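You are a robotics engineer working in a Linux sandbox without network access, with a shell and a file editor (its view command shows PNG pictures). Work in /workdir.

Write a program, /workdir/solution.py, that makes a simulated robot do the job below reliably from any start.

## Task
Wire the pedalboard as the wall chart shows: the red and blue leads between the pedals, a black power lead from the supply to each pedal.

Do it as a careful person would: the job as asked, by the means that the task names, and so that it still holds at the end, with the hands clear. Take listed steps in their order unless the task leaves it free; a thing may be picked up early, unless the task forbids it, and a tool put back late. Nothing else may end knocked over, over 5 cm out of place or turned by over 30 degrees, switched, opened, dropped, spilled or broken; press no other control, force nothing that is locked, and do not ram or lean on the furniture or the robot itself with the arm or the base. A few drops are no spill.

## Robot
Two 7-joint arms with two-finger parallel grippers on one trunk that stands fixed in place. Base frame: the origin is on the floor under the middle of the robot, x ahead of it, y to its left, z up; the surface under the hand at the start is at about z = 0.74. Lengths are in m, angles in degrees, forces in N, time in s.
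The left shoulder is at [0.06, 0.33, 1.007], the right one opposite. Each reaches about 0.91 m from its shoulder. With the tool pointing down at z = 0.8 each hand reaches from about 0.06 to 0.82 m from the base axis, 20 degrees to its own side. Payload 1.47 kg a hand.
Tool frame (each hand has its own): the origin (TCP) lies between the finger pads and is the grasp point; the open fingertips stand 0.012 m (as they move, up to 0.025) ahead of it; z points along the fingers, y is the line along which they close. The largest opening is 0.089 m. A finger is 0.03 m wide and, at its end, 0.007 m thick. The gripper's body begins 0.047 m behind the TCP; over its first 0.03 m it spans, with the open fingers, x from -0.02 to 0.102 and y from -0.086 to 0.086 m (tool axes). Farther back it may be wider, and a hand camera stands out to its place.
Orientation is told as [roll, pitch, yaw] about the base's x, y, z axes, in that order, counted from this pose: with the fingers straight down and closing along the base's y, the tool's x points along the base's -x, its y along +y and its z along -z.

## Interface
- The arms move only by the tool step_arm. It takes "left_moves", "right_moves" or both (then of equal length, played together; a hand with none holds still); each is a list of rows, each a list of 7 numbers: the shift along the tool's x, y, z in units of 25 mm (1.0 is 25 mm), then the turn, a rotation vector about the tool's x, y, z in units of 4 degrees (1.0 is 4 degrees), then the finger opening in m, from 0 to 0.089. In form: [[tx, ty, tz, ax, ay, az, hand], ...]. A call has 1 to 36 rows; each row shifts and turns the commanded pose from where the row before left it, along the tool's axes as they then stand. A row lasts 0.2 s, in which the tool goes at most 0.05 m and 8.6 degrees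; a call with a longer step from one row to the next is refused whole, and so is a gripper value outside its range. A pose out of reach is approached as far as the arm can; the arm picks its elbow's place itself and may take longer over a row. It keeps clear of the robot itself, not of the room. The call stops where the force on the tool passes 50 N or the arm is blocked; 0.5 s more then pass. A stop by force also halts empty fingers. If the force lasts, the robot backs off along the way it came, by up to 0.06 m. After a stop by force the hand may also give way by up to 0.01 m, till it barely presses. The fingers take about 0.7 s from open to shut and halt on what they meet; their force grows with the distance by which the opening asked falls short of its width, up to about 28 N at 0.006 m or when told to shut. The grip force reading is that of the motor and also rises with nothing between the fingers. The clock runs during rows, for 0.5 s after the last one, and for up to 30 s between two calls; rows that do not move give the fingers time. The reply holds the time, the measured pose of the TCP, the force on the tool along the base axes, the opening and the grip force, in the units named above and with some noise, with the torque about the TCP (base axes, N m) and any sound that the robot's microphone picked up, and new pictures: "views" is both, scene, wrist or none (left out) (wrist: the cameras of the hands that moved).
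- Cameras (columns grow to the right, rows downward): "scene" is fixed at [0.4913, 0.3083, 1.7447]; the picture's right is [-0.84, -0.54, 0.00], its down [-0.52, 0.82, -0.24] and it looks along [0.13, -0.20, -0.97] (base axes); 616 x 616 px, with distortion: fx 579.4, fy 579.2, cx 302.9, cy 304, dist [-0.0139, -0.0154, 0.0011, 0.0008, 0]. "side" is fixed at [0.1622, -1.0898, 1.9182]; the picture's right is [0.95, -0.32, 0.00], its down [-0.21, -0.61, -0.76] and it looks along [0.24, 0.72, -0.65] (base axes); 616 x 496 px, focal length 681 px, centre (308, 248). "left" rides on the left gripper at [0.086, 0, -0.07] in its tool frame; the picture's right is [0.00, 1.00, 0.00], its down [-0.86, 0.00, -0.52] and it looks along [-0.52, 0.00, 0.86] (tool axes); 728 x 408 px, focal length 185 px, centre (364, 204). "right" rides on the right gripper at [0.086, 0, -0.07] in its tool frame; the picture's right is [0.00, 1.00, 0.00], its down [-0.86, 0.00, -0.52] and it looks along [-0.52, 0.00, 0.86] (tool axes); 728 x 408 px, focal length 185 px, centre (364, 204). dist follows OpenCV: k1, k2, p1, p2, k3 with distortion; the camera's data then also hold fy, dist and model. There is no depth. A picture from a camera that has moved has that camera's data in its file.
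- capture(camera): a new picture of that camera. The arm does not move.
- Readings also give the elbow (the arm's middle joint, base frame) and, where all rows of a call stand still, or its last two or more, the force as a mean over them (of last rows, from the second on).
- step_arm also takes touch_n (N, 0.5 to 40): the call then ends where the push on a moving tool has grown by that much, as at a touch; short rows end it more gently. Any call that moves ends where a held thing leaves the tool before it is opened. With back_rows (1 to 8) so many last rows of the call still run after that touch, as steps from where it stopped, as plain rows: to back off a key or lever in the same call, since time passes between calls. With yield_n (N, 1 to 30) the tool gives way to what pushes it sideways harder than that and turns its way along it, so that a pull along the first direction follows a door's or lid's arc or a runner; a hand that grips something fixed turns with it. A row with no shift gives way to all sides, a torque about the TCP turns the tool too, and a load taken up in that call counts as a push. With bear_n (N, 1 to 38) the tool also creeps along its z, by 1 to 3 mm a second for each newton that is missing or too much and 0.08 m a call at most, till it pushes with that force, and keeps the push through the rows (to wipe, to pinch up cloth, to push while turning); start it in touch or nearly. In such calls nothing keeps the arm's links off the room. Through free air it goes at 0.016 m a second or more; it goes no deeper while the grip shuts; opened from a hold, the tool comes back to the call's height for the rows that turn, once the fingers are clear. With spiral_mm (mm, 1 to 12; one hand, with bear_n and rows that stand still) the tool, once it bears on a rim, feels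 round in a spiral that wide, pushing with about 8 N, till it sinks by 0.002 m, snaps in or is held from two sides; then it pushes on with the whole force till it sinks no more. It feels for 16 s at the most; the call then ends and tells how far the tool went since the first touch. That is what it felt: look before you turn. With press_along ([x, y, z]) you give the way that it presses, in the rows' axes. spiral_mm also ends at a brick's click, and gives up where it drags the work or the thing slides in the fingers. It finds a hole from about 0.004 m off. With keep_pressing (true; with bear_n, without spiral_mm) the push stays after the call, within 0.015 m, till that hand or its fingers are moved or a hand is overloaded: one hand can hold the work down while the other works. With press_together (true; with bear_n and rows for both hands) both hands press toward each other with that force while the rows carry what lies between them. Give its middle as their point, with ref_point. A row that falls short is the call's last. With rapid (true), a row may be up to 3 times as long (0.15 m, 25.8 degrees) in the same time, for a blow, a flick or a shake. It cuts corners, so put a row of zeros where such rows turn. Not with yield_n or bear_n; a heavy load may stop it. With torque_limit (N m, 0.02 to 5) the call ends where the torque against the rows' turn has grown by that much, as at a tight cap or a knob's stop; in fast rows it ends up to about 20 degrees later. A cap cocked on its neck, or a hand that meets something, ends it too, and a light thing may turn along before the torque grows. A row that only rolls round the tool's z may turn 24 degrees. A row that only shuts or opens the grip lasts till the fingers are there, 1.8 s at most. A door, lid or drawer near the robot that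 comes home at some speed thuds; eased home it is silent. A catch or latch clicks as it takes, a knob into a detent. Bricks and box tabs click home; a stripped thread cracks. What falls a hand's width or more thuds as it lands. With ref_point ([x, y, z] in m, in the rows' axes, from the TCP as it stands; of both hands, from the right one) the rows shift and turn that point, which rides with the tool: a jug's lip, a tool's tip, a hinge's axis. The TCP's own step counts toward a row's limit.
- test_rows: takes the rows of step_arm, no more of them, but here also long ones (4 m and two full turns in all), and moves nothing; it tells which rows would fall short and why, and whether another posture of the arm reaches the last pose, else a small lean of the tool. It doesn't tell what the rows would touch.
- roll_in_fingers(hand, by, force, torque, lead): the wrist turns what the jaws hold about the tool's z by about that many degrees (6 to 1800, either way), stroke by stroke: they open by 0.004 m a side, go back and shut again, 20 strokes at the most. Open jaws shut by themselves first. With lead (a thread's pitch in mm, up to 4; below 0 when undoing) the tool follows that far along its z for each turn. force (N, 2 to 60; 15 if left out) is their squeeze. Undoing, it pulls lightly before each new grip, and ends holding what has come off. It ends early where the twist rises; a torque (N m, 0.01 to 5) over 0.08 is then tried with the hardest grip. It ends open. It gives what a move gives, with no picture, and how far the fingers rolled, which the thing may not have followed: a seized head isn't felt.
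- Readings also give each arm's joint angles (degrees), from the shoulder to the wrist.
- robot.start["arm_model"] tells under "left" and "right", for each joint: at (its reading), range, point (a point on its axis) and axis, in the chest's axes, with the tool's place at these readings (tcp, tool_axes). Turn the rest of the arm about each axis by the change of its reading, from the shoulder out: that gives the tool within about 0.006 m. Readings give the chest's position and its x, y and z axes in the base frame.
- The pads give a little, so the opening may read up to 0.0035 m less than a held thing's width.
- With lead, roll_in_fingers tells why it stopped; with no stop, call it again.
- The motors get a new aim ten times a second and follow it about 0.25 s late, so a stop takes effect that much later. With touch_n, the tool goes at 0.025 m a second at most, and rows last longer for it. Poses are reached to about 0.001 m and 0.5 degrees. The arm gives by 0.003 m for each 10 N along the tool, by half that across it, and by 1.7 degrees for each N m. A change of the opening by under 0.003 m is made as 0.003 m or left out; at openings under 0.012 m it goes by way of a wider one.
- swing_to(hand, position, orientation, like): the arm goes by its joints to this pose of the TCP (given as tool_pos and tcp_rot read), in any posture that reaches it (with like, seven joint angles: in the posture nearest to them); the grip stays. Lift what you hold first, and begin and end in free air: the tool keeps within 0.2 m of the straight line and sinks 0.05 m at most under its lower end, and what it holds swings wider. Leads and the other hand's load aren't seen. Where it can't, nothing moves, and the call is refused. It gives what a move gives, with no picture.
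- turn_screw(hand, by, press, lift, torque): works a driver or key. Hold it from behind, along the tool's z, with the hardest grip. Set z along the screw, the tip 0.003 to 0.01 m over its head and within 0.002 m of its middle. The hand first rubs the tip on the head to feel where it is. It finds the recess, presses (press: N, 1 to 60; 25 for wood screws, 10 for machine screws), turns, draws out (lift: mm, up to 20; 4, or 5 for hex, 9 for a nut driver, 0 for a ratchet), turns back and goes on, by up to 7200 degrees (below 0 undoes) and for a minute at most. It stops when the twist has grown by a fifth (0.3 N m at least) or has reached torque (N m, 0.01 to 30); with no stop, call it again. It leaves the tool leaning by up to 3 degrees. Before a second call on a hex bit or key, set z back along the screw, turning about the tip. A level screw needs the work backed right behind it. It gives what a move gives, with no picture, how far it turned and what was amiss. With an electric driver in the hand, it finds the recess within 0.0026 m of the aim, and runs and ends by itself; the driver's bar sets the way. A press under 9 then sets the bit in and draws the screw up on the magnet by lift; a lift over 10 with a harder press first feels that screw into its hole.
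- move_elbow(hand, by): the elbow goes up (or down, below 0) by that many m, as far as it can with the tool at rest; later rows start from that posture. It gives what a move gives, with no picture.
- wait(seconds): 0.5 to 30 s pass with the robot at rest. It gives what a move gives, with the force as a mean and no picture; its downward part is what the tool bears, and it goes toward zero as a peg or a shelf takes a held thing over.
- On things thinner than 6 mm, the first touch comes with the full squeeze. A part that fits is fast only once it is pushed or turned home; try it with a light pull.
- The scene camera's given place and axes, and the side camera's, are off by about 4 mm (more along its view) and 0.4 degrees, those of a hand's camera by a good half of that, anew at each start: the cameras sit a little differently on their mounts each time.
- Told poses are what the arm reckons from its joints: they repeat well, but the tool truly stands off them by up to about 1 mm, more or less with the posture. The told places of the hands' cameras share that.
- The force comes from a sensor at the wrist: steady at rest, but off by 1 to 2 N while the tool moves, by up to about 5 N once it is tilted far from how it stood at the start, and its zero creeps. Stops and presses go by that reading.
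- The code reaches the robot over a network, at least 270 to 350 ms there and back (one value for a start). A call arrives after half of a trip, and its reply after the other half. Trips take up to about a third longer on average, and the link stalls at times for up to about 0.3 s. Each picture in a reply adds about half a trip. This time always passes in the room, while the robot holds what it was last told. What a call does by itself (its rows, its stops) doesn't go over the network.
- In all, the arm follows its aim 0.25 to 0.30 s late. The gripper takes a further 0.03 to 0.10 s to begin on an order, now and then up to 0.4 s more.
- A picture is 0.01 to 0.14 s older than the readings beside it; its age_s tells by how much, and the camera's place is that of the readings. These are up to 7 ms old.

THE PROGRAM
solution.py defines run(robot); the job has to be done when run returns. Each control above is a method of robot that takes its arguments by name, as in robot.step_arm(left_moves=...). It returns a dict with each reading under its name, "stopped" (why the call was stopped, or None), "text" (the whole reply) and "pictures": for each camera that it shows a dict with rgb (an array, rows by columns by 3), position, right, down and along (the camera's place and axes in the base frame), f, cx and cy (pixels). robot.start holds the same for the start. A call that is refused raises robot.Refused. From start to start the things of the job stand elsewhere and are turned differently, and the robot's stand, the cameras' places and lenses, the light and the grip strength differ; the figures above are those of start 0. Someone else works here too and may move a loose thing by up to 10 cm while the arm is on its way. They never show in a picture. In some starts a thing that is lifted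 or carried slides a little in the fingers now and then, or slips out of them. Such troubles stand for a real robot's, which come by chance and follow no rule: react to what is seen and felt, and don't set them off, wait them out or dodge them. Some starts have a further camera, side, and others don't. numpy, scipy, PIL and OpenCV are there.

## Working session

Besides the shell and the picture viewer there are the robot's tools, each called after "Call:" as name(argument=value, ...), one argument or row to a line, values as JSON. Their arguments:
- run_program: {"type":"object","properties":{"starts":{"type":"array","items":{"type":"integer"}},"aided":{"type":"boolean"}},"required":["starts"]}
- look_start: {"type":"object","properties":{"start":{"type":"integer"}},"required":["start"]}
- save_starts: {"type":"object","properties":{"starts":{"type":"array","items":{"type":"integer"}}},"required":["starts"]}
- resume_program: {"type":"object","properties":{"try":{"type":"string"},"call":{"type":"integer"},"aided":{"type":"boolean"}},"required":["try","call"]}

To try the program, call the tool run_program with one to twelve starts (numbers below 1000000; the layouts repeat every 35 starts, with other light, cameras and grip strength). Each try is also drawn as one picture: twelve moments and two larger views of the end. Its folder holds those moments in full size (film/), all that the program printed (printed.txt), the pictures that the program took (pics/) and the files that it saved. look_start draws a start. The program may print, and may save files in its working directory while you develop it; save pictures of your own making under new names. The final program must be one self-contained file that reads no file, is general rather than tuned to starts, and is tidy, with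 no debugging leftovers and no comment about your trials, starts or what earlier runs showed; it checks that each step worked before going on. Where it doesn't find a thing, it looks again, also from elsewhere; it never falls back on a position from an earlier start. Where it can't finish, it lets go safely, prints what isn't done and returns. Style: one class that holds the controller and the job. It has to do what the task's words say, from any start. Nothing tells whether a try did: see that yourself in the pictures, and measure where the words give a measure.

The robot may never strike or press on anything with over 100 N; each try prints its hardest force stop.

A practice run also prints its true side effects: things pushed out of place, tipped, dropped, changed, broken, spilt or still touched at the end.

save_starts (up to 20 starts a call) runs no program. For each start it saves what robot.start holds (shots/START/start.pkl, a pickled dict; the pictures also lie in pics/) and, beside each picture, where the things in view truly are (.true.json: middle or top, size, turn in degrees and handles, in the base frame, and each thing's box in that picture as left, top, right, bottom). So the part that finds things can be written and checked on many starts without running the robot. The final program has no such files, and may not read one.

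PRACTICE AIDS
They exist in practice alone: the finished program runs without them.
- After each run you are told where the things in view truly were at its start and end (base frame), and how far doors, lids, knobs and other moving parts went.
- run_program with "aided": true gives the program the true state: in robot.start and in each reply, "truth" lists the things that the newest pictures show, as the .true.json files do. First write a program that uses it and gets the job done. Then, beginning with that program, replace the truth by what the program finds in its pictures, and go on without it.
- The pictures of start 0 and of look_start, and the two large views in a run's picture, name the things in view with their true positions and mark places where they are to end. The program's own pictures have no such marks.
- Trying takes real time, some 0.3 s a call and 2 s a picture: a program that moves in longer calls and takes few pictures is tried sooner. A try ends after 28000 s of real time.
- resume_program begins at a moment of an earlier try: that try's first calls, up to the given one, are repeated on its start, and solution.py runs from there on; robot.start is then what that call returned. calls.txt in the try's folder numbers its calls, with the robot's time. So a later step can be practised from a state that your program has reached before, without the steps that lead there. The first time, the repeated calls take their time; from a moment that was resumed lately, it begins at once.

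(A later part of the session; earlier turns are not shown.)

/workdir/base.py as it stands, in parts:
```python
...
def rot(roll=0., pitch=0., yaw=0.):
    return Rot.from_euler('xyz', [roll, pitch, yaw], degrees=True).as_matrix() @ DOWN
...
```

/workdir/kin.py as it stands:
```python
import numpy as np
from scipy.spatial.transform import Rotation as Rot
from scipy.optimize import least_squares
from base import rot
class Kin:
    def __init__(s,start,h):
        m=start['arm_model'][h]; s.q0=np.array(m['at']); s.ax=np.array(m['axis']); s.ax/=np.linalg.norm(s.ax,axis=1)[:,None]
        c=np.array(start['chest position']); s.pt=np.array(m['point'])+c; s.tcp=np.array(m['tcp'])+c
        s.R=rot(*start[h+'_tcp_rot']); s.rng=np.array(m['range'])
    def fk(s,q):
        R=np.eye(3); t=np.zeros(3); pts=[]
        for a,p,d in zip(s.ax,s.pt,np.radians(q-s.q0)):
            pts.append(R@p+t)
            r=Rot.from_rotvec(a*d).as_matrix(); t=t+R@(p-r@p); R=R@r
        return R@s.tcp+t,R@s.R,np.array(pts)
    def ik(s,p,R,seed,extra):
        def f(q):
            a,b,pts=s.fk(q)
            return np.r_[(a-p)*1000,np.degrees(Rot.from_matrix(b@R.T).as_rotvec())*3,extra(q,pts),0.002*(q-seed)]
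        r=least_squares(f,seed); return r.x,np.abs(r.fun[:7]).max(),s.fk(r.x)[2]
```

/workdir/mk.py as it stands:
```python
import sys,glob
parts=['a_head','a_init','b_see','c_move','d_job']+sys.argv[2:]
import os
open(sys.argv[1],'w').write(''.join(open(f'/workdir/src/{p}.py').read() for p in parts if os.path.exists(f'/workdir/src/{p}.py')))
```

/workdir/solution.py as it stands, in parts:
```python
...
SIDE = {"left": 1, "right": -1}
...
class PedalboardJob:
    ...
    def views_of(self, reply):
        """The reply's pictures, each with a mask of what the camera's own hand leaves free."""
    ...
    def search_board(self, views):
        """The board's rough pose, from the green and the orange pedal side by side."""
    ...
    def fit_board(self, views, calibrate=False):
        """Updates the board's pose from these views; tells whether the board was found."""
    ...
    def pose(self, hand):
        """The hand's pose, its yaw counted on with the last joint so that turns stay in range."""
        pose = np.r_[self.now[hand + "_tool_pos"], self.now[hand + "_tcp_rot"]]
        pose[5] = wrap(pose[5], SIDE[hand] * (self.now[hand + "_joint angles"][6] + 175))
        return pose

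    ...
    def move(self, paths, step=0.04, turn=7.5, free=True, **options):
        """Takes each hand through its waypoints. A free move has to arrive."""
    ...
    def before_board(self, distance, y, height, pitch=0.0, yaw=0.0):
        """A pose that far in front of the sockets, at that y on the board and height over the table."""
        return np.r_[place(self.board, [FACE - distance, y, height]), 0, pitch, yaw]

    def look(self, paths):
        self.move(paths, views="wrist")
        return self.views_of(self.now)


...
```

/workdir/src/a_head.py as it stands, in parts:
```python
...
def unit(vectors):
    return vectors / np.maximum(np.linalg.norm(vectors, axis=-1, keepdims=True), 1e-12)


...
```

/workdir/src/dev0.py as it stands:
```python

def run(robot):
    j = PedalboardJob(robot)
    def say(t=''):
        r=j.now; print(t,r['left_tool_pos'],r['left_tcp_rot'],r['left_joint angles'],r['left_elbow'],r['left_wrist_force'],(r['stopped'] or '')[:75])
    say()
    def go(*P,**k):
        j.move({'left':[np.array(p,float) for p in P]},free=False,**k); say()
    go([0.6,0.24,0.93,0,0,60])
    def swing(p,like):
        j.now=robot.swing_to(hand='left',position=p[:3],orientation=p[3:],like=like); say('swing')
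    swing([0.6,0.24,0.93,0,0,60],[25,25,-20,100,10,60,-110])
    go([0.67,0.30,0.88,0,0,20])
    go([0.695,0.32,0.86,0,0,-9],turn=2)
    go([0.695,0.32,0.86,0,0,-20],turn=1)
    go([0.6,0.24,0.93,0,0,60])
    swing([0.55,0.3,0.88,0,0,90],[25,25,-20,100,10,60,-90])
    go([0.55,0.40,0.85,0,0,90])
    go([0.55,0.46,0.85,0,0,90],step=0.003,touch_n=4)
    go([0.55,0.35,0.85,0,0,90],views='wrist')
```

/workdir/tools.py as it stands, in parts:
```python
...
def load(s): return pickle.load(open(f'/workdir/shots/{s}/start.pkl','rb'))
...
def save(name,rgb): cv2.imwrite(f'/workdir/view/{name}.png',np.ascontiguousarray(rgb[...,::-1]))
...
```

Call:
resume_program(
  try="runs/009_start32",
  call=5,
)

```text
start 32: the program ran to its end; ended at 42 s after 10 calls; force stops 0; side effects: none; picture: runs/010_start32/film.png
truly, at the start (base frame, m): red patch lead middle [0.623, 0.279, 0.744]; red patch plug middle [0.633, 0.387, 0.747], turned -8.0 degrees; red patch plug middle [0.612, 0.172, 0.747], turned -11.0 degrees; blue patch lead middle [0.645, -0.068, 0.744]; blue patch plug middle [0.627, 0.039, 0.747], turned 7.0 degrees; blue patch plug middle [0.662, -0.174, 0.747], turned 4.0 degrees; power lead middle [0.587, 0.094, 0.742]; power plug middle [0.596, 0.35, 0.746], turned -2.0 degrees; power plug middle [0.576, -0.161, 0.746], turned 178.0 degrees; power lead middle [0.511, 0.013, 0.743]; power plug middle [0.516, 0.268, 0.746], turned -3.0 degrees; power plug middle [0.501, -0.243, 0.746], turned 179.0 degrees; power lead middle [0.52, 0.166, 0.742]; power plug middle [0.56, 0.418, 0.746], turned -9.0 degrees; power plug middle [0.481, -0.086, 0.746], turned 171.0 degrees; pedalboard middle [0.762, 0.134, 0.778], turned -99.0 degrees
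truly, at the end (base frame, m): red patch lead middle [0.623, 0.279, 0.744]; red patch plug middle [0.633, 0.387, 0.747], turned -8.0 degrees; red patch plug middle [0.612, 0.172, 0.747], turned -11.0 degrees; blue patch lead middle [0.645, -0.068, 0.744]; blue patch plug middle [0.627, 0.039, 0.747], turned 7.0 degrees; blue patch plug middle [0.662, -0.174, 0.747], turned 4.0 degrees; power lead middle [0.587, 0.094, 0.742]; power plug middle [0.596, 0.35, 0.746], turned -2.0 degrees; power plug middle [0.576, -0.161, 0.746], turned 178.0 degrees; power lead middle [0.511, 0.013, 0.743]; power plug middle [0.516, 0.268, 0.746], turned -3.0 degrees; power plug middle [0.501, -0.243, 0.746], turned 179.0 degrees; power lead middle [0.52, 0.166, 0.742]; power plug middle [0.56, 0.418, 0.746], turned -9.0 degrees; power plug middle [0.481, -0.086, 0.746], turned 171.0 degrees; pedalboard middle [0.762, 0.134, 0.778], turned -99.0 degrees
 [0.6526, 0.2873, 0.9245] [-0.9, 17.3, 104.5] [-16.3, 23.1, 17.6, 97.5, 11.8, 55.7, -82.0] [0.2189, 0.3601, 1.2569] [0.0, 0.0, -1.0] stopped in row 12 (left hand): the arm was blocked (forearm on something ou
 [0.6, 0.24, 0.9305] [0.1, -0.2, 60.2] [-10.0, 17.6, 22.0, 102.0, -7.6, 61.8, -105.1] [0.1959, 0.3338, 1.272] [0.0, 0.3, -0.4] 
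swing [0.6005, 0.2402, 0.9303] [-0.1, 0.2, 60.2] [24.6, 17.3, -17.2, 101.9, 5.9, 61.7, -114.5] [0.189, 0.2881, 1.2719] [0.0, -0.3, -0.1] 
 [0.6703, 0.2993, 0.8807] [0.3, 0.1, 19.8] [11.1, 32.3, -10.5, 87.4, 6.1, 61.1, -161.0] [0.2582, 0.301, 1.2271] [0.3, 0.0, 0.4] 
 [0.6934, 0.2968, 0.8664] [0.3, -0.9, -7.6] [-16.0, 39.6, 26.2, 81.8, -18.8, 61.9, -174.0] [0.281, 0.3689, 1.203] [0.3, 0.3, -0.2] stopped in row 15 (left hand): the arm was blocked; the commanded pose is n
 [0.6949, 0.2782, 0.8737] [0.7, -1.7, -11.5] [-17.6, 40.2, 31.2, 81.5, -22.7, 62.7, -174.0] [0.2809, 0.3719, 1.2022] [0.4, 0.0, -0.3] stopped in row 5 (left hand): the arm was blocked (forearm on something out
 [0.6002, 0.2404, 0.93] [0.1, -0.1, 60.1] [-12.1, 18.1, 24.4, 101.8, -8.5, 62.0, -104.7] [0.198, 0.337, 1.271] [0.0, 0.2, -0.3] 
swing [0.5495, 0.3002, 0.8796] [0.0, 0.1, 90.0] [5.8, 9.9, -2.4, 120.0, 0.7, 50.1, -87.0] [0.162, 0.322, 1.2867] [0.0, 0.4, 0.0] 
 [0.5502, 0.4, 0.8506] [0.1, 0.2, 89.9] [-2.2, 13.6, -6.2, 120.4, 2.2, 46.2, -99.9] [0.1792, 0.34, 1.2799] [0.2, -0.3, 0.2] 
 [0.5519, 0.4345, 0.8504] [0.1, -0.2, 88.4] [-5.2, 14.9, -7.1, 118.8, 2.2, 46.5, -105.1] [0.185, 0.3481, 1.2771] [-0.1, 4.9, -1.8] stopped in row 20 (left hand): the arm was blocked (forearm on something ou
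 [0.5494, 0.3518, 0.8487] [0.2, -0.1, 90.3] [1.2, 12.9, -3.8, 121.7, 1.0, 45.7, -92.9] [0.1769, 0.3311, 1.2811] [-0.1, 0.6, 0.2]
```

```bash
cd /workdir; python -c "
from kin import *; from tools import *
np.set_printoptions(precision=3,suppress=True,linewidth=200)
K=Kin(load(32),'left')
for q in ([-16.3, 23.1, 17.6, 97.5, 11.8, 55.7, -82.0],[-16.0, 39.6, 26.2, 81.8, -18.8, 61.9, -174.0],[-17.6, 40.2, 31.2, 81.5, -22.7, 62.7, -174.0],[-5.2, 14.9, -7.1, 118.8, 2.2, 46.5, -105.1],[-12.6, 25.1, 19.8, 90.7, -1.8, 78.9, -153.3]):
    p,R,pts=K.fk(np.array(q)); print(p,pts[3],pts[4],pts[6])
import glob
f=sorted(glob.glob('runs/010_start32/pics/*left.png'))[-1]; c=pic(10,f.split('/')[-1][:-4])
a=top(c,x0=0.9,y0=0.6,w=0.4,h=0.6,z=0.74)
save('a',np.hstack([gam(c['rgb'])[:400],a[:400]]))
"
```

```text
[0.653 0.287 0.924] [0.219 0.36  1.257] [0.555 0.348 1.156] [0.639 0.33  1.067]
[0.694 0.297 0.866] [0.281 0.369 1.203] [0.616 0.315 1.112] [0.691 0.297 1.016]
[0.695 0.278 0.874] [0.281 0.372 1.202] [0.615 0.3   1.118] [0.69  0.277 1.024]
[0.552 0.435 0.85 ] [0.185 0.348 1.277] [0.478 0.416 1.097] [0.552 0.435 1.   ]
[0.584 0.275 0.925] [0.229 0.35  1.251] [0.57  0.307 1.181] [0.62  0.288 1.07 ]
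```

View /workdir/view/a.png

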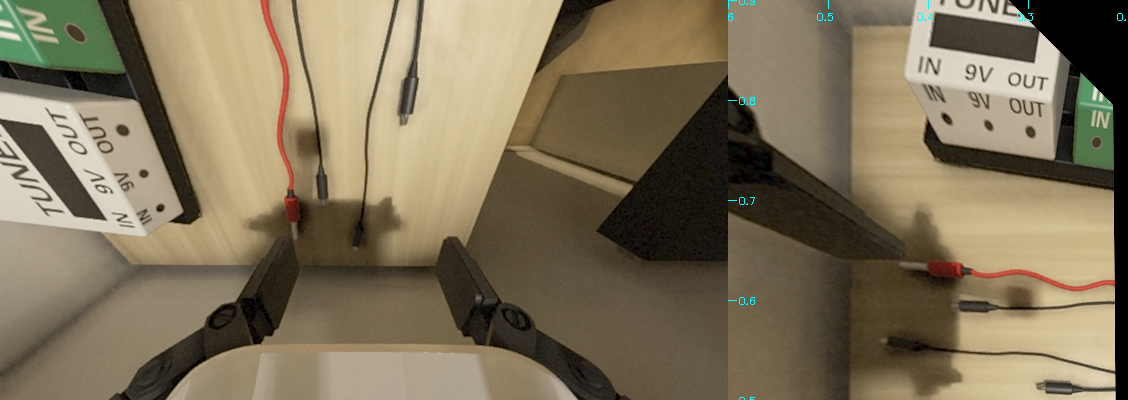

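```bash
cd /workdir; cat > t6.py <<'E'
from kin import *; from tools import *; from base import *
B=pickle.load(open('boards2.pkl','rb'))
K=Kin(load(0),'left')
def c_of(x,y,yaw,v,back,roll,pitch=0,j7=-171):
    U=unit(yaw);V=unit(yaw+90); R=rot(roll,pitch,yaw)
    p=np.array([x,y,.782])+(-.06-back)*U+v*V-0.02*R[:,2]
    q,e,pts=K.ik(p,R,np.array([10,30,-10,90,5,60,-170.]),lambda q,pts:q[6]-j7)
    return 0.83*pts[3][1]+0.17*pts[4][1] if e<0.5 else np.nan
for s in (2,5,6,10,11,17,18,28,29,32,34,8,3):
    x,y,yaw=B[s]; yaw=np.degrees(yaw)
    print(s,'%.2f %.2f %3.0f'%(x,y,yaw),*[' | '+' '.join('%.3f'%c_of(x,y,yaw,v,b,r) for r in (0,10,20,30)) for v,b in ((.178,.02),(.178,.08),(.145,.06),(.093,.06))])
E
python t6.py
```

```text
2 0.60 0.17  -4  | 0.400 0.326 0.253 0.188  | 0.400 0.324 0.250 0.184  | 0.372 0.298 0.228 0.165  | 0.330 0.259 0.192 0.134
5 0.72 0.17  -0  | 0.384 0.318 0.254 0.197  | 0.383 0.312 0.245 0.184  | 0.356 0.287 0.223 0.166  | 0.312 0.246 0.185 0.134
6 0.74 0.15  -3  | 0.383 0.320 0.258 0.201  | 0.385 0.316 0.249 0.188  | 0.356 0.290 0.226 0.170  | 0.313 0.248 0.189 0.138
10 0.69 0.17  -2  | 0.392 0.323 0.257 0.197  | 0.391 0.319 0.249 0.186  | 0.364 0.294 0.227 0.167  | 0.320 0.252 0.189 0.135
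11 0.71 0.12  -6  | 0.371 0.306 0.242 0.185  | 0.375 0.305 0.237 0.175  | 0.346 0.278 0.214 0.157  | 0.303 0.237 0.177 0.125
17 0.74 0.17  -2  | 0.386 0.323 0.261 0.204  | 0.386 0.317 0.251 0.190  | 0.359 0.292 0.229 0.173  | 0.315 0.250 0.191 0.140
18 0.73 0.16  -1  | 0.379 0.315 0.253 0.197  | 0.379 0.310 0.243 0.183  | 0.351 0.285 0.221 0.166  | 0.308 0.243 0.184 0.134
28 0.72 0.16  -0  | 0.370 0.304 0.241 0.185  | 0.369 0.299 0.232 0.172  | 0.342 0.274 0.211 0.155  | 0.299 0.233 0.173 0.124
29 0.72 0.15  -1  | 0.369 0.304 0.242 0.187  | 0.368 0.299 0.232 0.173  | 0.341 0.274 0.211 0.156  | 0.298 0.233 0.174 0.125
32 0.76 0.14 -10  | 0.405 0.346 0.284 0.226  | 0.413 0.346 0.278 0.214  | 0.383 0.318 0.253 0.194  | 0.339 0.275 0.214 0.160
34 0.71 0.18  -0  | 0.389 0.322 0.257 0.198  | 0.387 0.316 0.248 0.186  | 0.360 0.291 0.226 0.168  | 0.317 0.250 0.188 0.136
8 0.60 0.14  -0  | 0.350 0.278 0.210 0.151  | 0.348 0.275 0.207 0.147  | 0.322 0.251 0.185 0.128  | 0.281 0.212 0.150 0.099
3 0.77 0.10   7  | 0.283 0.225 0.175 0.139  | 0.277 0.213 0.158 0.115  | 0.252 0.192 0.142 0.106  | 0.209 0.153 0.111 0.087
```

```bash
cd /workdir; python -c "
from kin import *; from tools import *
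np.set_printoptions(precision=1,suppress=True,linewidth=200)
K=Kin(load(0),'left')
for ey in (0.22,0.24):
  for p in ([0.61,0.27,0.91],[0.49,0.29,0.91],[0.65,0.21,0.91]):
    print(ey,p,K.ik(np.array(p),rot(0,20,180),np.array([50,20,-40,120,10,30,15.]),lambda q,pts:(pts[3][1]-ey)*1000)[:2])
"
python - <<'E'
s=open('/workdir/src/dev0.py','w').write('''
def run(robot):
    import json
    j = PedalboardJob(robot); log=[]
    def note():
        log.append({k:v for k,v in j.now.items() if k not in('pictures','text')})
    j.board = j.search_board(j.views_of(j.now))
    paths={}
    for hand, side in SIDE.items():
        yaw=j.pose(hand)[5]
        paths[hand]=[np.array([0.46,0.2*side,1.02,0,0,yaw+45*np.sign(180*side-yaw)])]
    j.move(paths); note()
    for hand,y,like in (("left",0.10,[55,20,-50,122,18,38,20]),("right",-0.18,[60,28,-35,101,9,38,24])):
        p=j.before_board(0.05,y,0.17,20,180)
        j.now=robot.swing_to(hand=hand,position=p[:3].tolist(),orientation=p[3:].tolist(),like=like); note()
    V=j.look({h:[j.pose(h)] for h in SIDE}); note()
    V+=j.look({"left":[j.before_board(0.085,min(0.16,0.31-j.board[1]),0.185,15,25)],"right":[j.before_board(0.085,-0.24,0.185,15,-5)]}); note()
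    ok=j.fit_board(V,True)
    j.opening={'left':0.014,'right':0.014}
    j.look({"left":[j.before_board(0.09,0.07,0.115,0,j.board[5])],"right":[j.before_board(0.09,-0.15,0.115,0,j.board[5])]}); note()
    print(ok,np.round(j.fit_quality,2),[(r['left_joint angles'][6],r['left_elbow'][1]) for r in (log[2],log[4],log[5])])
    json.dump(log,open('log.json','w'))
''')
E
python mk.py solution.py dev0
```

```text
0.22 [0.61, 0.27, 0.91] (array([ 74. ,  22.4, -69.8, 122.6,  34. ,  33.1, -16.9]), np.float64(0.00012881765194992274))
0.22 [0.49, 0.29, 0.91] (array([ 127.9,   25.9, -120.5,  146.9,   38.6,   31.8,  -22. ]), np.float64(0.00024743283721928577))
0.22 [0.65, 0.21, 0.91] (array([ 58.7,  24.7, -50. , 111.7,  25. ,  34.2,  -4.1]), np.float64(8.306853030508803e-05))
0.24 [0.61, 0.27, 0.91] (array([ 69.5,  18.3, -64.5, 123.3,  26.8,  31. , -12. ]), np.float64(0.000108373267492292))
0.24 [0.49, 0.29, 0.91] (array([ 133.7,   22.6, -126.1,  147.6,   32.1,   29.5,  -17.3]), np.float64(0.0002759913568795014))
0.24 [0.65, 0.21, 0.91] (array([ 50.9,  21.4, -41.1, 112.2,  17.1,  32.7,   1.2]), np.float64(4.8145782668443734e-05))
```

Call:
run_program(
  starts=[32,6,17,13,8,24,29,20],
  aided=true,
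)

```text
start 32: the program ran to its end; ended at 21 s after 6 calls; force stops 0; side effects: none; picture: runs/011_start32/film.png
truly, at the start (base frame, m): red patch lead middle [0.623, 0.279, 0.744]; red patch plug middle [0.633, 0.387, 0.747], turned -8.0 degrees; red patch plug middle [0.612, 0.172, 0.747], turned -11.0 degrees; blue patch lead middle [0.645, -0.068, 0.744]; blue patch plug middle [0.627, 0.039, 0.747], turned 7.0 degrees; blue patch plug middle [0.662, -0.174, 0.747], turned 4.0 degrees; power lead middle [0.587, 0.094, 0.742]; power plug middle [0.596, 0.35, 0.746], turned -2.0 degrees; power plug middle [0.576, -0.161, 0.746], turned 178.0 degrees; power lead middle [0.511, 0.013, 0.743]; power plug middle [0.516, 0.268, 0.746], turned -3.0 degrees; power plug middle [0.501, -0.243, 0.746], turned 179.0 degrees; power lead middle [0.52, 0.166, 0.742]; power plug middle [0.56, 0.418, 0.746], turned -9.0 degrees; power plug middle [0.481, -0.086, 0.746], turned 171.0 degrees; pedalboard middle [0.762, 0.134, 0.778], turned -99.0 degrees
truly, at the end (base frame, m): red patch lead middle [0.623, 0.279, 0.744]; red patch plug middle [0.633, 0.387, 0.747], turned -8.0 degrees; red patch plug middle [0.612, 0.172, 0.747], turned -11.0 degrees; blue patch lead middle [0.645, -0.068, 0.744]; blue patch plug middle [0.627, 0.039, 0.747], turned 7.0 degrees; blue patch plug middle [0.662, -0.174, 0.747], turned 4.0 degrees; power lead middle [0.587, 0.094, 0.742]; power plug middle [0.596, 0.35, 0.746], turned -2.0 degrees; power plug middle [0.576, -0.161, 0.746], turned 178.0 degrees; power lead middle [0.511, 0.013, 0.743]; power plug middle [0.516, 0.268, 0.746], turned -3.0 degrees; power plug middle [0.501, -0.243, 0.746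], turned 179.0 degrees; power lead middle [0.52, 0.166, 0.742]; power plug middle [0.56, 0.418, 0.746], turned -9.0 degrees; power plug middle [0.481, -0.086, 0.746], turned 171.0 degrees; pedalboard middle [0.762, 0.134, 0.778], turned -99.0 degrees
True [424.     0.58] [(-1.0, 0.2671), (-158.2, 0.3291), (-175.4, 0.3141)]

start 6: the program ran to its end; ended at 20 s after 6 calls; force stops 0; side effects: none; picture: runs/011_start6/film.png
truly, at the start (base frame, m): red patch lead middle [0.615, 0.268, 0.744]; red patch plug middle [0.624, 0.376, 0.747], turned -7.0 degrees; red patch plug middle [0.607, 0.16, 0.747], turned -10.0 degrees; blue patch lead middle [0.624, -0.054, 0.744]; blue patch plug middle [0.623, 0.054, 0.747], turned -1.0 degrees; blue patch plug middle [0.626, -0.162, 0.747], turned -4.0 degrees; power lead middle [0.572, 0.057, 0.742]; power plug middle [0.589, 0.312, 0.746], turned -4.0 degrees; power plug middle [0.552, -0.198, 0.746], turned 176.0 degrees; power lead middle [0.532, 0.157, 0.742]; power plug middle [0.537, 0.413, 0.746], turned -1.0 degrees; power plug middle [0.524, -0.098, 0.746], turned 178.0 degrees; power lead middle [0.479, 0.024, 0.742]; power plug middle [0.477, 0.279, 0.746], turned 0.0 degrees; power plug middle [0.478, -0.232, 0.746], turned 180.0 degrees; pedalboard middle [0.742, 0.145, 0.778], turned -93.0 degrees
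truly, at the end (base frame, m): red patch lead middle [0.615, 0.268, 0.744]; red patch plug middle [0.624, 0.376, 0.747], turned -7.0 degrees; red patch plug middle [0.607, 0.16, 0.747], turned -10.0 degrees; blue patch lead middle [0.624, -0.054, 0.744]; blue patch plug middle [0.623, 0.054, 0.747], turned -1.0 degrees; blue patch plug middle [0.626, -0.162, 0.747], turned -4.0 degrees; power lead middle [0.572, 0.057, 0.742]; power plug middle [0.589, 0.312, 0.746], turned -4.0 degrees; power plug middle [0.552, -0.198, 0.746], turned 176.0 degrees; power lead middle [0.532, 0.157, 0.742]; power plug middle [0.537, 0.413, 0.746], turned -1.0 degrees; power plug middle [0.524, -0.098, 0.746], turned 178.0 degrees; power lead middle [0.479, 0.024, 0.742]; power plug middle [0.477, 0.279, 0.746], turned 0.0 degrees; power plug middle [0.478, -0.232, 0.746], turned 180.0 degrees; pedalboard middle [0.742, 0.145, 0.778], turned -93.0 degrees
True [401.     0.53] [(0.0, 0.2751), (-160.9, 0.3199), (-172.9, 0.2951)]

start 17: the program ran to its end; ended at 20 s after 6 calls; force stops 0; side effects: none; picture: runs/011_start17/film.png
truly, at the start (base frame, m): red patch lead middle [0.657, 0.158, 0.748]; red patch plug middle [0.676, 0.265, 0.747], turned -11.0 degrees; red patch plug middle [0.628, 0.054, 0.747], turned 165.0 degrees; blue patch lead middle [0.577, 0.002, 0.744]; blue patch plug middle [0.587, 0.109, 0.747], turned -8.0 degrees; blue patch plug middle [0.567, -0.106, 0.747], turned -10.0 degrees; power lead middle [0.601, 0.142, 0.742]; power plug middle [0.585, 0.397, 0.746], turned 3.0 degrees; power plug middle [0.615, -0.114, 0.746], turned -177.0 degrees; power lead middle [0.449, 0.107, 0.742]; power plug middle [0.493, 0.357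, 0.746], turned -10.0 degrees; power plug middle [0.404, -0.143, 0.746], turned 170.0 degrees; power lead middle [0.455, 0.018, 0.743]; power plug middle [0.432, 0.27, 0.746], turned -8.0 degrees; power plug middle [0.477, -0.236, 0.746], turned -174.0 degrees; polishing cloth middle [0.598, -0.315, 0.752], its own corners [[0.548, -0.215, 0.742], [0.492, -0.389, 0.741], [0.696, -0.408, 0.741], [0.689, -0.222, 0.741]], 44% lying open
truly, at the end (base frame, m): red patch lead middle [0.657, 0.158, 0.748]; red patch plug middle [0.676, 0.265, 0.747], turned -11.0 degrees; red patch plug middle [0.628, 0.054, 0.747], turned 165.0 degrees; blue patch lead middle [0.577, 0.002, 0.744]; blue patch plug middle [0.587, 0.109, 0.747], turned -8.0 degrees; blue patch plug middle [0.567, -0.106, 0.747], turned -10.0 degrees; power lead middle [0.601, 0.142, 0.742]; power plug middle [0.585, 0.397, 0.746], turned 3.0 degrees; power plug middle [0.615, -0.114, 0.746], turned -177.0 degrees; power lead middle [0.449, 0.107, 0.742]; power plug middle [0.493, 0.357, 0.746], turned -10.0 degrees; power plug middle [0.404, -0.143, 0.746], turned 170.0 degrees; power lead middle [0.455, 0.018, 0.743]; power plug middle [0.432, 0.27, 0.746], turned -8.0 degrees; power plug middle [0.477, -0.236, 0.746], turned -174.0 degrees; pedalboard middle [0.748, 0.163, 0.778], turned -91.0 degrees
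True [462.     0.58] [(0.2, 0.282), (-159.9, 0.3181), (-172.0, 0.2969)]

start 13: the program ran to its end; ended at 20 s after 6 calls; force stops 0; side effects: none; picture: runs/011_start13/film.png
truly, at the start (base frame, m): red patch lead middle [0.537, 0.347, 0.744]; red patch plug middle [0.559, 0.452, 0.747], turned -14.0 degrees; red patch plug middle [0.514, 0.241, 0.747], turned -20.0 degrees; blue patch lead middle [0.546, -0.028, 0.744]; blue patch plug middle [0.567, 0.078, 0.747], turned -13.0 degrees; blue patch plug middle [0.526, -0.134, 0.747], turned -16.0 degrees; power lead middle [0.476, 0.137, 0.742]; power plug middle [0.475, 0.39, 0.746], turned 5.0 degrees; power plug middle [0.468, -0.116, 0.746], turned 179.0 degrees; power lead middle [0.484, 0.202, 0.743]; power plug middle [0.439, 0.454, 0.746], turned 7.0 degrees; power plug middle [0.5, -0.049, 0.746], turned 167.0 degrees; power lead middle [0.387, 0.12, 0.742]; power plug middle [0.375, 0.376, 0.746], turned 3.0 degrees; power plug middle [0.397, -0.135, 0.746], turned -177.0 degrees; polishing cloth middle [0.548, -0.265, 0.752], its own corners [[0.498, -0.165, 0.742], [0.442, -0.339, 0.741], [0.646, -0.358, 0.741], [0.639, -0.172, 0.741]], 44% lying open
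truly, at the end (base frame, m): red patch lead middle [0.537, 0.347, 0.744]; red patch plug middle [0.559, 0.452, 0.747], turned -14.0 degrees; red patch plug middle [0.514, 0.241, 0.747], turned -20.0 degrees; blue patch lead middle [0.546, -0.028, 0.744]; blue patch plug middle [0.567, 0.078, 0.747], turned -13.0 degrees; blue patch plug middle [0.526, -0.134, 0.747], turned -16.0 degrees; power lead middle [0.476, 0.137, 0.742]; power plug middle [0.475, 0.39, 0.746], turned 5.0 degrees; power plug middle [0.468, -0.116, 0.746], turned 179.0 degrees; power lead middle [0.484, 0.202, 0.743]; power plug middle [0.439, 0.454, 0.746], turned 7.0 degrees; power plug middle [0.5, -0.049, 0.746], turned 167.0 degrees; power lead middle [0.387, 0.12, 0.742]; power plug middle [0.375, 0.376, 0.746], turned 3.0 degrees; power plug middle [0.397, -0.135, 0.746], turned -177.0 degrees; pedalboard middle [0.662, 0.139, 0.778], turned -90.0 degrees
True [430.     0.56] [(19.5, 0.3259), (-162.0, 0.3031), (-168.7, 0.29)]

start 8: the program crashed; ended at 16 s after 5 calls; force stops 0; side effects: none; picture: runs/011_start8/film.png
truly, at the start (base frame, m): red patch lead middle [0.486, 0.32, 0.744]; red patch plug middle [0.475, 0.428, 0.747], turned 3.0 degrees; red patch plug middle [0.496, 0.213, 0.747], turned 0.0 degrees; blue patch lead middle [0.467, -0.032, 0.744]; blue patch plug middle [0.467, 0.076, 0.747], turned -2.0 degrees; blue patch plug middle [0.468, -0.14, 0.747], turned -6.0 degrees; power lead middle [0.479, 0.068, 0.742]; power plug middle [0.443, 0.321, 0.746], turned 8.0 degrees; power plug middle [0.512, -0.186, 0.746], turned -172.0 degrees; power lead middle [0.411, 0.1, 0.742]; power plug middle [0.405, 0.356, 0.746], turned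 1.0 degrees; power plug middle [0.414, -0.156, 0.746], turned -179.0 degrees; power lead middle [0.339, 0.105, 0.742]; power plug middle [0.367, 0.359, 0.746], turned -7.0 degrees; power plug middle [0.309, -0.149, 0.746], turned 173.0 degrees; polishing cloth middle [0.497, -0.315, 0.752], its own corners [[0.448, -0.215, 0.742], [0.392, -0.39, 0.741], [0.596, -0.408, 0.741], [0.589, -0.222, 0.741]], 44% lying open
truly, at the end (base frame, m): red patch lead middle [0.486, 0.32, 0.744]; red patch plug middle [0.475, 0.428, 0.747], turned 3.0 degrees; red patch plug middle [0.496, 0.213, 0.747], turned 0.0 degrees; blue patch lead middle [0.467, -0.032, 0.744]; blue patch plug middle [0.467, 0.076, 0.747], turned -2.0 degrees; blue patch plug middle [0.468, -0.14, 0.747], turned -6.0 degrees; power lead middle [0.479, 0.068, 0.742]; power plug middle [0.443, 0.321, 0.746], turned 8.0 degrees; power plug middle [0.512, -0.186, 0.746], turned -172.0 degrees; power lead middle [0.411, 0.1, 0.742]; power plug middle [0.405, 0.356, 0.746], turned 1.0 degrees; power plug middle [0.414, -0.156, 0.746], turned -179.0 degrees; power lead middle [0.339, 0.105, 0.742]; power plug middle [0.367, 0.359, 0.746], turned -7.0 degrees; power plug middle [0.309, -0.149, 0.746], turned 173.0 degrees; pedalboard middle [0.601, 0.134, 0.778], turned -89.0 degrees
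Traceback (most recent call last):
  File "solution.py", line 436, in run
    V+=j.look({"left":[j.before_board(0.085,min(0.16,0.31-j.board[1]),0.185,15,25)],"right":[j.before_board(0.085,-0.24,0.185,15,-5)]}); note()
       ~~~~~~^^^^^^^^^^^^^^^^^^^^^^^^^^^^^^^^^^^^^^^^^^^^^^^^^^^^^^^^^^^^^^^^^^^^^^^^^^^^^^^^^^^^^^^^^^^^^^^^^^^^^^^^^^^^^^^^^^^^^^^^^^
  File "solution.py", line 417, in look
    self.move(paths, views="wrist")
    ~~~~~~~~~^^^^^^^^^^^^^^^^^^^^^^
  File "solution.py", line 405, in move
    raise RuntimeError(f"the {hand} hand did not arrive ({self.now['stopped']})")
RuntimeError: the left hand did not arrive (stopped in row 8 (left hand): the arm was blocked (forearm on something outside); the commanded pose is now the measured one)

start 24: the program ran to its end; ended at 21 s after 6 calls; force stops 0; side effects: none; picture: runs/011_start24/film.png
truly, at the start (base frame, m): red patch lead middle [0.615, 0.314, 0.744]; red patch plug middle [0.622, 0.422, 0.747], turned -6.0 degrees; red patch plug middle [0.609, 0.206, 0.747], turned -9.0 degrees; blue patch lead middle [0.634, -0.013, 0.744]; blue patch plug middle [0.63, 0.095, 0.747], turned 0.0 degrees; blue patch plug middle [0.637, -0.121, 0.747], turned -3.0 degrees; power lead middle [0.577, 0.097, 0.742]; power plug middle [0.575, 0.353, 0.746], turned 0.0 degrees; power plug middle [0.577, -0.159, 0.746], turned -180.0 degrees; power lead middle [0.534, 0.113, 0.742]; power plug middle [0.535, 0.369, 0.746], turned -1.0 degrees; power plug middle [0.53, -0.143, 0.746], turned 179.0 degrees; power lead middle [0.486, 0.036, 0.742]; power plug middle [0.514, 0.29, 0.746], turned -7.0 degrees; power plug middle [0.455, -0.218, 0.746], turned 173.0 degrees
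truly, at the end (base frame, m): red patch lead middle [0.615, 0.314, 0.744]; red patch plug middle [0.622, 0.422, 0.747], turned -6.0 degrees; red patch plug middle [0.609, 0.206, 0.747], turned -9.0 degrees; blue patch lead middle [0.634, -0.013, 0.744]; blue patch plug middle [0.63, 0.095, 0.747], turned 0.0 degrees; blue patch plug middle [0.637, -0.121, 0.747], turned -3.0 degrees; power lead middle [0.577, 0.097, 0.742]; power plug middle [0.575, 0.353, 0.746], turned 0.0 degrees; power plug middle [0.577, -0.159, 0.746], turned -180.0 degrees; power lead middle [0.534, 0.113, 0.742]; power plug middle [0.535, 0.369, 0.746], turned -1.0 degrees; power plug middle [0.53, -0.143, 0.746], turned 179.0 degrees; power lead middle [0.486, 0.036, 0.742]; power plug middle [0.514, 0.29, 0.746], turned -7.0 degrees; power plug middle [0.455, -0.218, 0.746], turned 173.0 degrees; pedalboard middle [0.761, 0.176, 0.778], turned -85.0 degrees
True [478.     0.59] [(-0.5, 0.2793), (-158.8, 0.3139), (-166.1, 0.293)]

start 29: the program ran to its end; ended at 21 s after 6 calls; force stops 0; side effects: none; picture: runs/011_start29/film.png
truly, at the start (base frame, m): red patch lead middle [0.606, 0.265, 0.744]; red patch plug middle [0.617, 0.372, 0.747], turned -8.0 degrees; red patch plug middle [0.594, 0.158, 0.747], turned -11.0 degrees; blue patch lead middle [0.609, -0.075, 0.745]; blue patch plug middle [0.564, 0.023, 0.747], turned 21.0 degrees; blue patch plug middle [0.651, -0.174, 0.747], turned -154.0 degrees; power lead middle [0.57, 0.151, 0.742]; power plug middle [0.535, 0.404, 0.746], turned 8.0 degrees; power plug middle [0.602, -0.103, 0.746], turned -171.0 degrees; power lead middle [0.528, 0.147, 0.742]; power plug middle [0.497, 0.401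, 0.746], turned 7.0 degrees; power plug middle [0.556, -0.107, 0.746], turned -173.0 degrees; power lead middle [0.475, 0.081, 0.742]; power plug middle [0.45, 0.336, 0.746], turned 5.0 degrees; power plug middle [0.497, -0.174, 0.746], turned -175.0 degrees; polishing cloth middle [0.598, -0.315, 0.752], its own corners [[0.548, -0.215, 0.742], [0.492, -0.389, 0.741], [0.696, -0.408, 0.741], [0.689, -0.222, 0.741]], 44% lying open
truly, at the end (base frame, m): red patch lead middle [0.606, 0.265, 0.744]; red patch plug middle [0.617, 0.372, 0.747], turned -8.0 degrees; red patch plug middle [0.594, 0.158, 0.747], turned -11.0 degrees; blue patch lead middle [0.609, -0.075, 0.745]; blue patch plug middle [0.564, 0.023, 0.747], turned 21.0 degrees; blue patch plug middle [0.651, -0.174, 0.747], turned -154.0 degrees; power lead middle [0.57, 0.151, 0.742]; power plug middle [0.535, 0.404, 0.746], turned 8.0 degrees; power plug middle [0.602, -0.103, 0.746], turned -171.0 degrees; power lead middle [0.528, 0.147, 0.742]; power plug middle [0.497, 0.401, 0.746], turned 7.0 degrees; power plug middle [0.556, -0.107, 0.746], turned -173.0 degrees; power lead middle [0.475, 0.081, 0.742]; power plug middle [0.45, 0.336, 0.746], turned 5.0 degrees; power plug middle [0.497, -0.174, 0.746], turned -175.0 degrees; pedalboard middle [0.73, 0.153, 0.778], turned -90.0 degrees
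True [436.     0.57] [(1.8, 0.279), (-161.9, 0.3058), (-172.3, 0.2847)]

start 20: the program ran to its end; ended at 21 s after 6 calls; force stops 0; side effects: none; picture: runs/011_start20/film.png
truly, at the start (base frame, m): red patch lead middle [0.559, 0.267, 0.744]; red patch plug middle [0.562, 0.375, 0.747], turned -4.0 degrees; red patch plug middle [0.556, 0.159, 0.747], turned -7.0 degrees; blue patch lead middle [0.529, -0.076, 0.744]; blue patch plug middle [0.52, 0.032, 0.747], turned 2.0 degrees; blue patch plug middle [0.537, -0.184, 0.747], turned -1.0 degrees; power lead middle [0.507, 0.17, 0.742]; power plug middle [0.527, 0.425, 0.746], turned -5.0 degrees; power plug middle [0.485, -0.085, 0.746], turned 175.0 degrees; power lead middle [0.432, 0.141, 0.742]; power plug middle [0.43, 0.396, 0.746], turned 0.0 degrees; power plug middle [0.432, -0.115, 0.746], turned -180.0 degrees; power lead middle [0.37, 0.061, 0.742]; power plug middle [0.359, 0.317, 0.746], turned 2.0 degrees; power plug middle [0.378, -0.194, 0.746], turned -178.0 degrees; pedalboard middle [0.655, 0.101, 0.778], turned -92.0 degrees
truly, at the end (base frame, m): red patch lead middle [0.559, 0.267, 0.744]; red patch plug middle [0.562, 0.375, 0.747], turned -4.0 degrees; red patch plug middle [0.556, 0.159, 0.747], turned -7.0 degrees; blue patch lead middle [0.529, -0.076, 0.744]; blue patch plug middle [0.52, 0.032, 0.747], turned 2.0 degrees; blue patch plug middle [0.537, -0.184, 0.747], turned -1.0 degrees; power lead middle [0.507, 0.17, 0.742]; power plug middle [0.527, 0.425, 0.746], turned -5.0 degrees; power plug middle [0.485, -0.085, 0.746], turned 175.0 degrees; power lead middle [0.432, 0.141, 0.742]; power plug middle [0.43, 0.396, 0.746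], turned 0.0 degrees; power plug middle [0.432, -0.115, 0.746], turned -180.0 degrees; power lead middle [0.37, 0.061, 0.742]; power plug middle [0.359, 0.317, 0.746], turned 2.0 degrees; power plug middle [0.378, -0.194, 0.746], turned -178.0 degrees; pedalboard middle [0.655, 0.101, 0.778], turned -92.0 degrees
True [449.     0.58] [(25.1, 0.3171), (-155.6, 0.3128), (-163.6, 0.2961)]
```

```bash
cd /workdir && ls && cat mk.py && cat src/a_head.py src/a_init.py
```

```text
__pycache__
ba0.py
base.py
boards.pkl
boards2.pkl
coarse.py
fits8.pkl
job.py
kin.py
mk.py
pics
plugs.py
runs
shots
solution.py
src
start0
t1.py
t2.py
t3.py
t4.py
t5.py
t6.py
tools.py
view
vis.py
import sys,glob
parts=['a_head','a_init','b_see','c_move','d_job']+sys.argv[2:]
import os
open(sys.argv[1],'w').write(''.join(open(f'/workdir/src/{p}.py').read() for p in parts if os.path.exists(f'/workdir/src/{p}.py')))
"""Wires the pedalboard: two patch leads between the pedals, a power lead to each pedal."""
import itertools
import math

import cv2
import numpy as np
from scipy.ndimage import map_coordinates
from scipy.spatial.transform import Rotation

# A pose is [x, y, z, roll, pitch, yaw] in m and degrees. A hand's own axes are x ahead (away
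# from its camera), y left, z up; a plug's x points to its tip; the board's x points from the
# sockets to its back, with the origin on the table under its middle.
TABLE = 0.74
TOOL = np.diag([-1.0, 1.0, -1.0])
SIDE = {"left": 1, "right": -1}
SHOULDER = np.array([0.06, 0.33])
FINGERTIP = 0.025

# The board: each unit's box, and a mix of red, green and blue in which the unit stands out.
FACE = -0.060
UNITS = {
    "tuner": (np.array([[FACE, 0.1280, 0.0242], [0.054, 0.2285, 0.062]]), (-0.3, 0.0, 1.0)),
    "compressor": (np.array([[FACE, 0.010, 0.0242], [0.054, 0.110, 0.062]]), (-1.0, 1.0, 0.0)),
    "overdrive": (np.array([[FACE, -0.1082, 0.0242], [0.054, -0.008, 0.062]]), (1.0, -1.3, 0.0)),
    "supply": (np.array([[FACE, -0.236, 0.0242], [0.054, -0.1285, 0.062]]), (-1.0, 0.0, 0.3)),
}
BOARD_SOLIDS = np.array([
    [[-0.061, -0.250, 0.0], [0.063, 0.247, 0.025]],    # base
    [[FACE, -0.237, 0.02], [0.055, 0.229, 0.063]],     # units
    [[-0.040, -0.108, 0.06], [0.050, 0.229, 0.078]],   # knobs and switches
])
SOCKET_HEIGHT = 0.042

# The wall chart, in working order: socket, its y on the board, the lead, the hand that plugs it.
WIRING = (
    (("compressor IN", 0.0931, "red", "left"), ("tuner OUT", 0.1453, "red", "left")),
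    (("overdrive IN", -0.0250, "blue", "left"), ("compressor OUT", 0.0269, "blue", "left")),
    (("supply 3", -0.2164, "black", "right"), ("tuner 9V", 0.1785, "black", "left")),
    (("supply 2", -0.1820, "black", "right"), ("compressor 9V", 0.0600, "black", "left")),
    (("supply 1", -0.1477, "black", "right"), ("overdrive 9V", -0.0580, "black", "left")),
)

# Plugs: the body's radius and half length, the pin's length, the plugs' distance on a straight
# lead, and the colour mix.
PATCH = dict(radius=0.007, half=0.015, pin=0.030, span=0.196)
POWER = dict(radius=0.006, half=0.013, pin=0.009, span=0.511)
PLUGS = {
    "red": dict(PATCH, mix=(1.0, -1.5, 0.0)),
    "blue": dict(PATCH, mix=(-1.0, 0.0, 1.3)),
    "black": dict(POWER, mix=(-1.0, 0.0, 0.0)),
}
CELL = 0.0015


def axes_of(pose):
    return Rotation.from_euler("xyz", pose[3:], degrees=True).as_matrix()


def place(pose, points):
    """Points given in a pose's own axes, in the base frame."""
    return np.asarray(points) @ axes_of(pose).T + pose[:3]


def local(pose, points):
    """Points of the base frame, in a pose's own axes."""
    return (np.asarray(points) - pose[:3]) @ axes_of(pose)


def wrap(angle, middle=0.0):
    return (angle - middle + 180.0) % 360.0 - 180.0 + middle


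def unit(vectors):
    return vectors / np.maximum(np.linalg.norm(vectors, axis=-1, keepdims=True), 1e-12)


def grid(*values):
    return np.array(list(itertools.product(*values)), float)


def sample(image, pixels):
    return map_coordinates(image, [pixels[..., 1], pixels[..., 0]], order=1)


def warp(image, pixels):
    pixels = pixels.astype(np.float32)
    return cv2.remap(image, pixels[..., 0], pixels[..., 1], cv2.INTER_LINEAR)


def ramp(values, low, high):
    return np.clip((values - low) / (high - low), 0.0, 1.0)


class PedalboardJob:
    def __init__(self, robot):
        self.robot = robot
        self.now = robot.start
        self.opening = {hand: 0.089 for hand in SIDE}
        self.mounts = {hand: np.zeros(6) for hand in SIDE}
        self.board = None
        self.held = {}
        self.seated = set()
```

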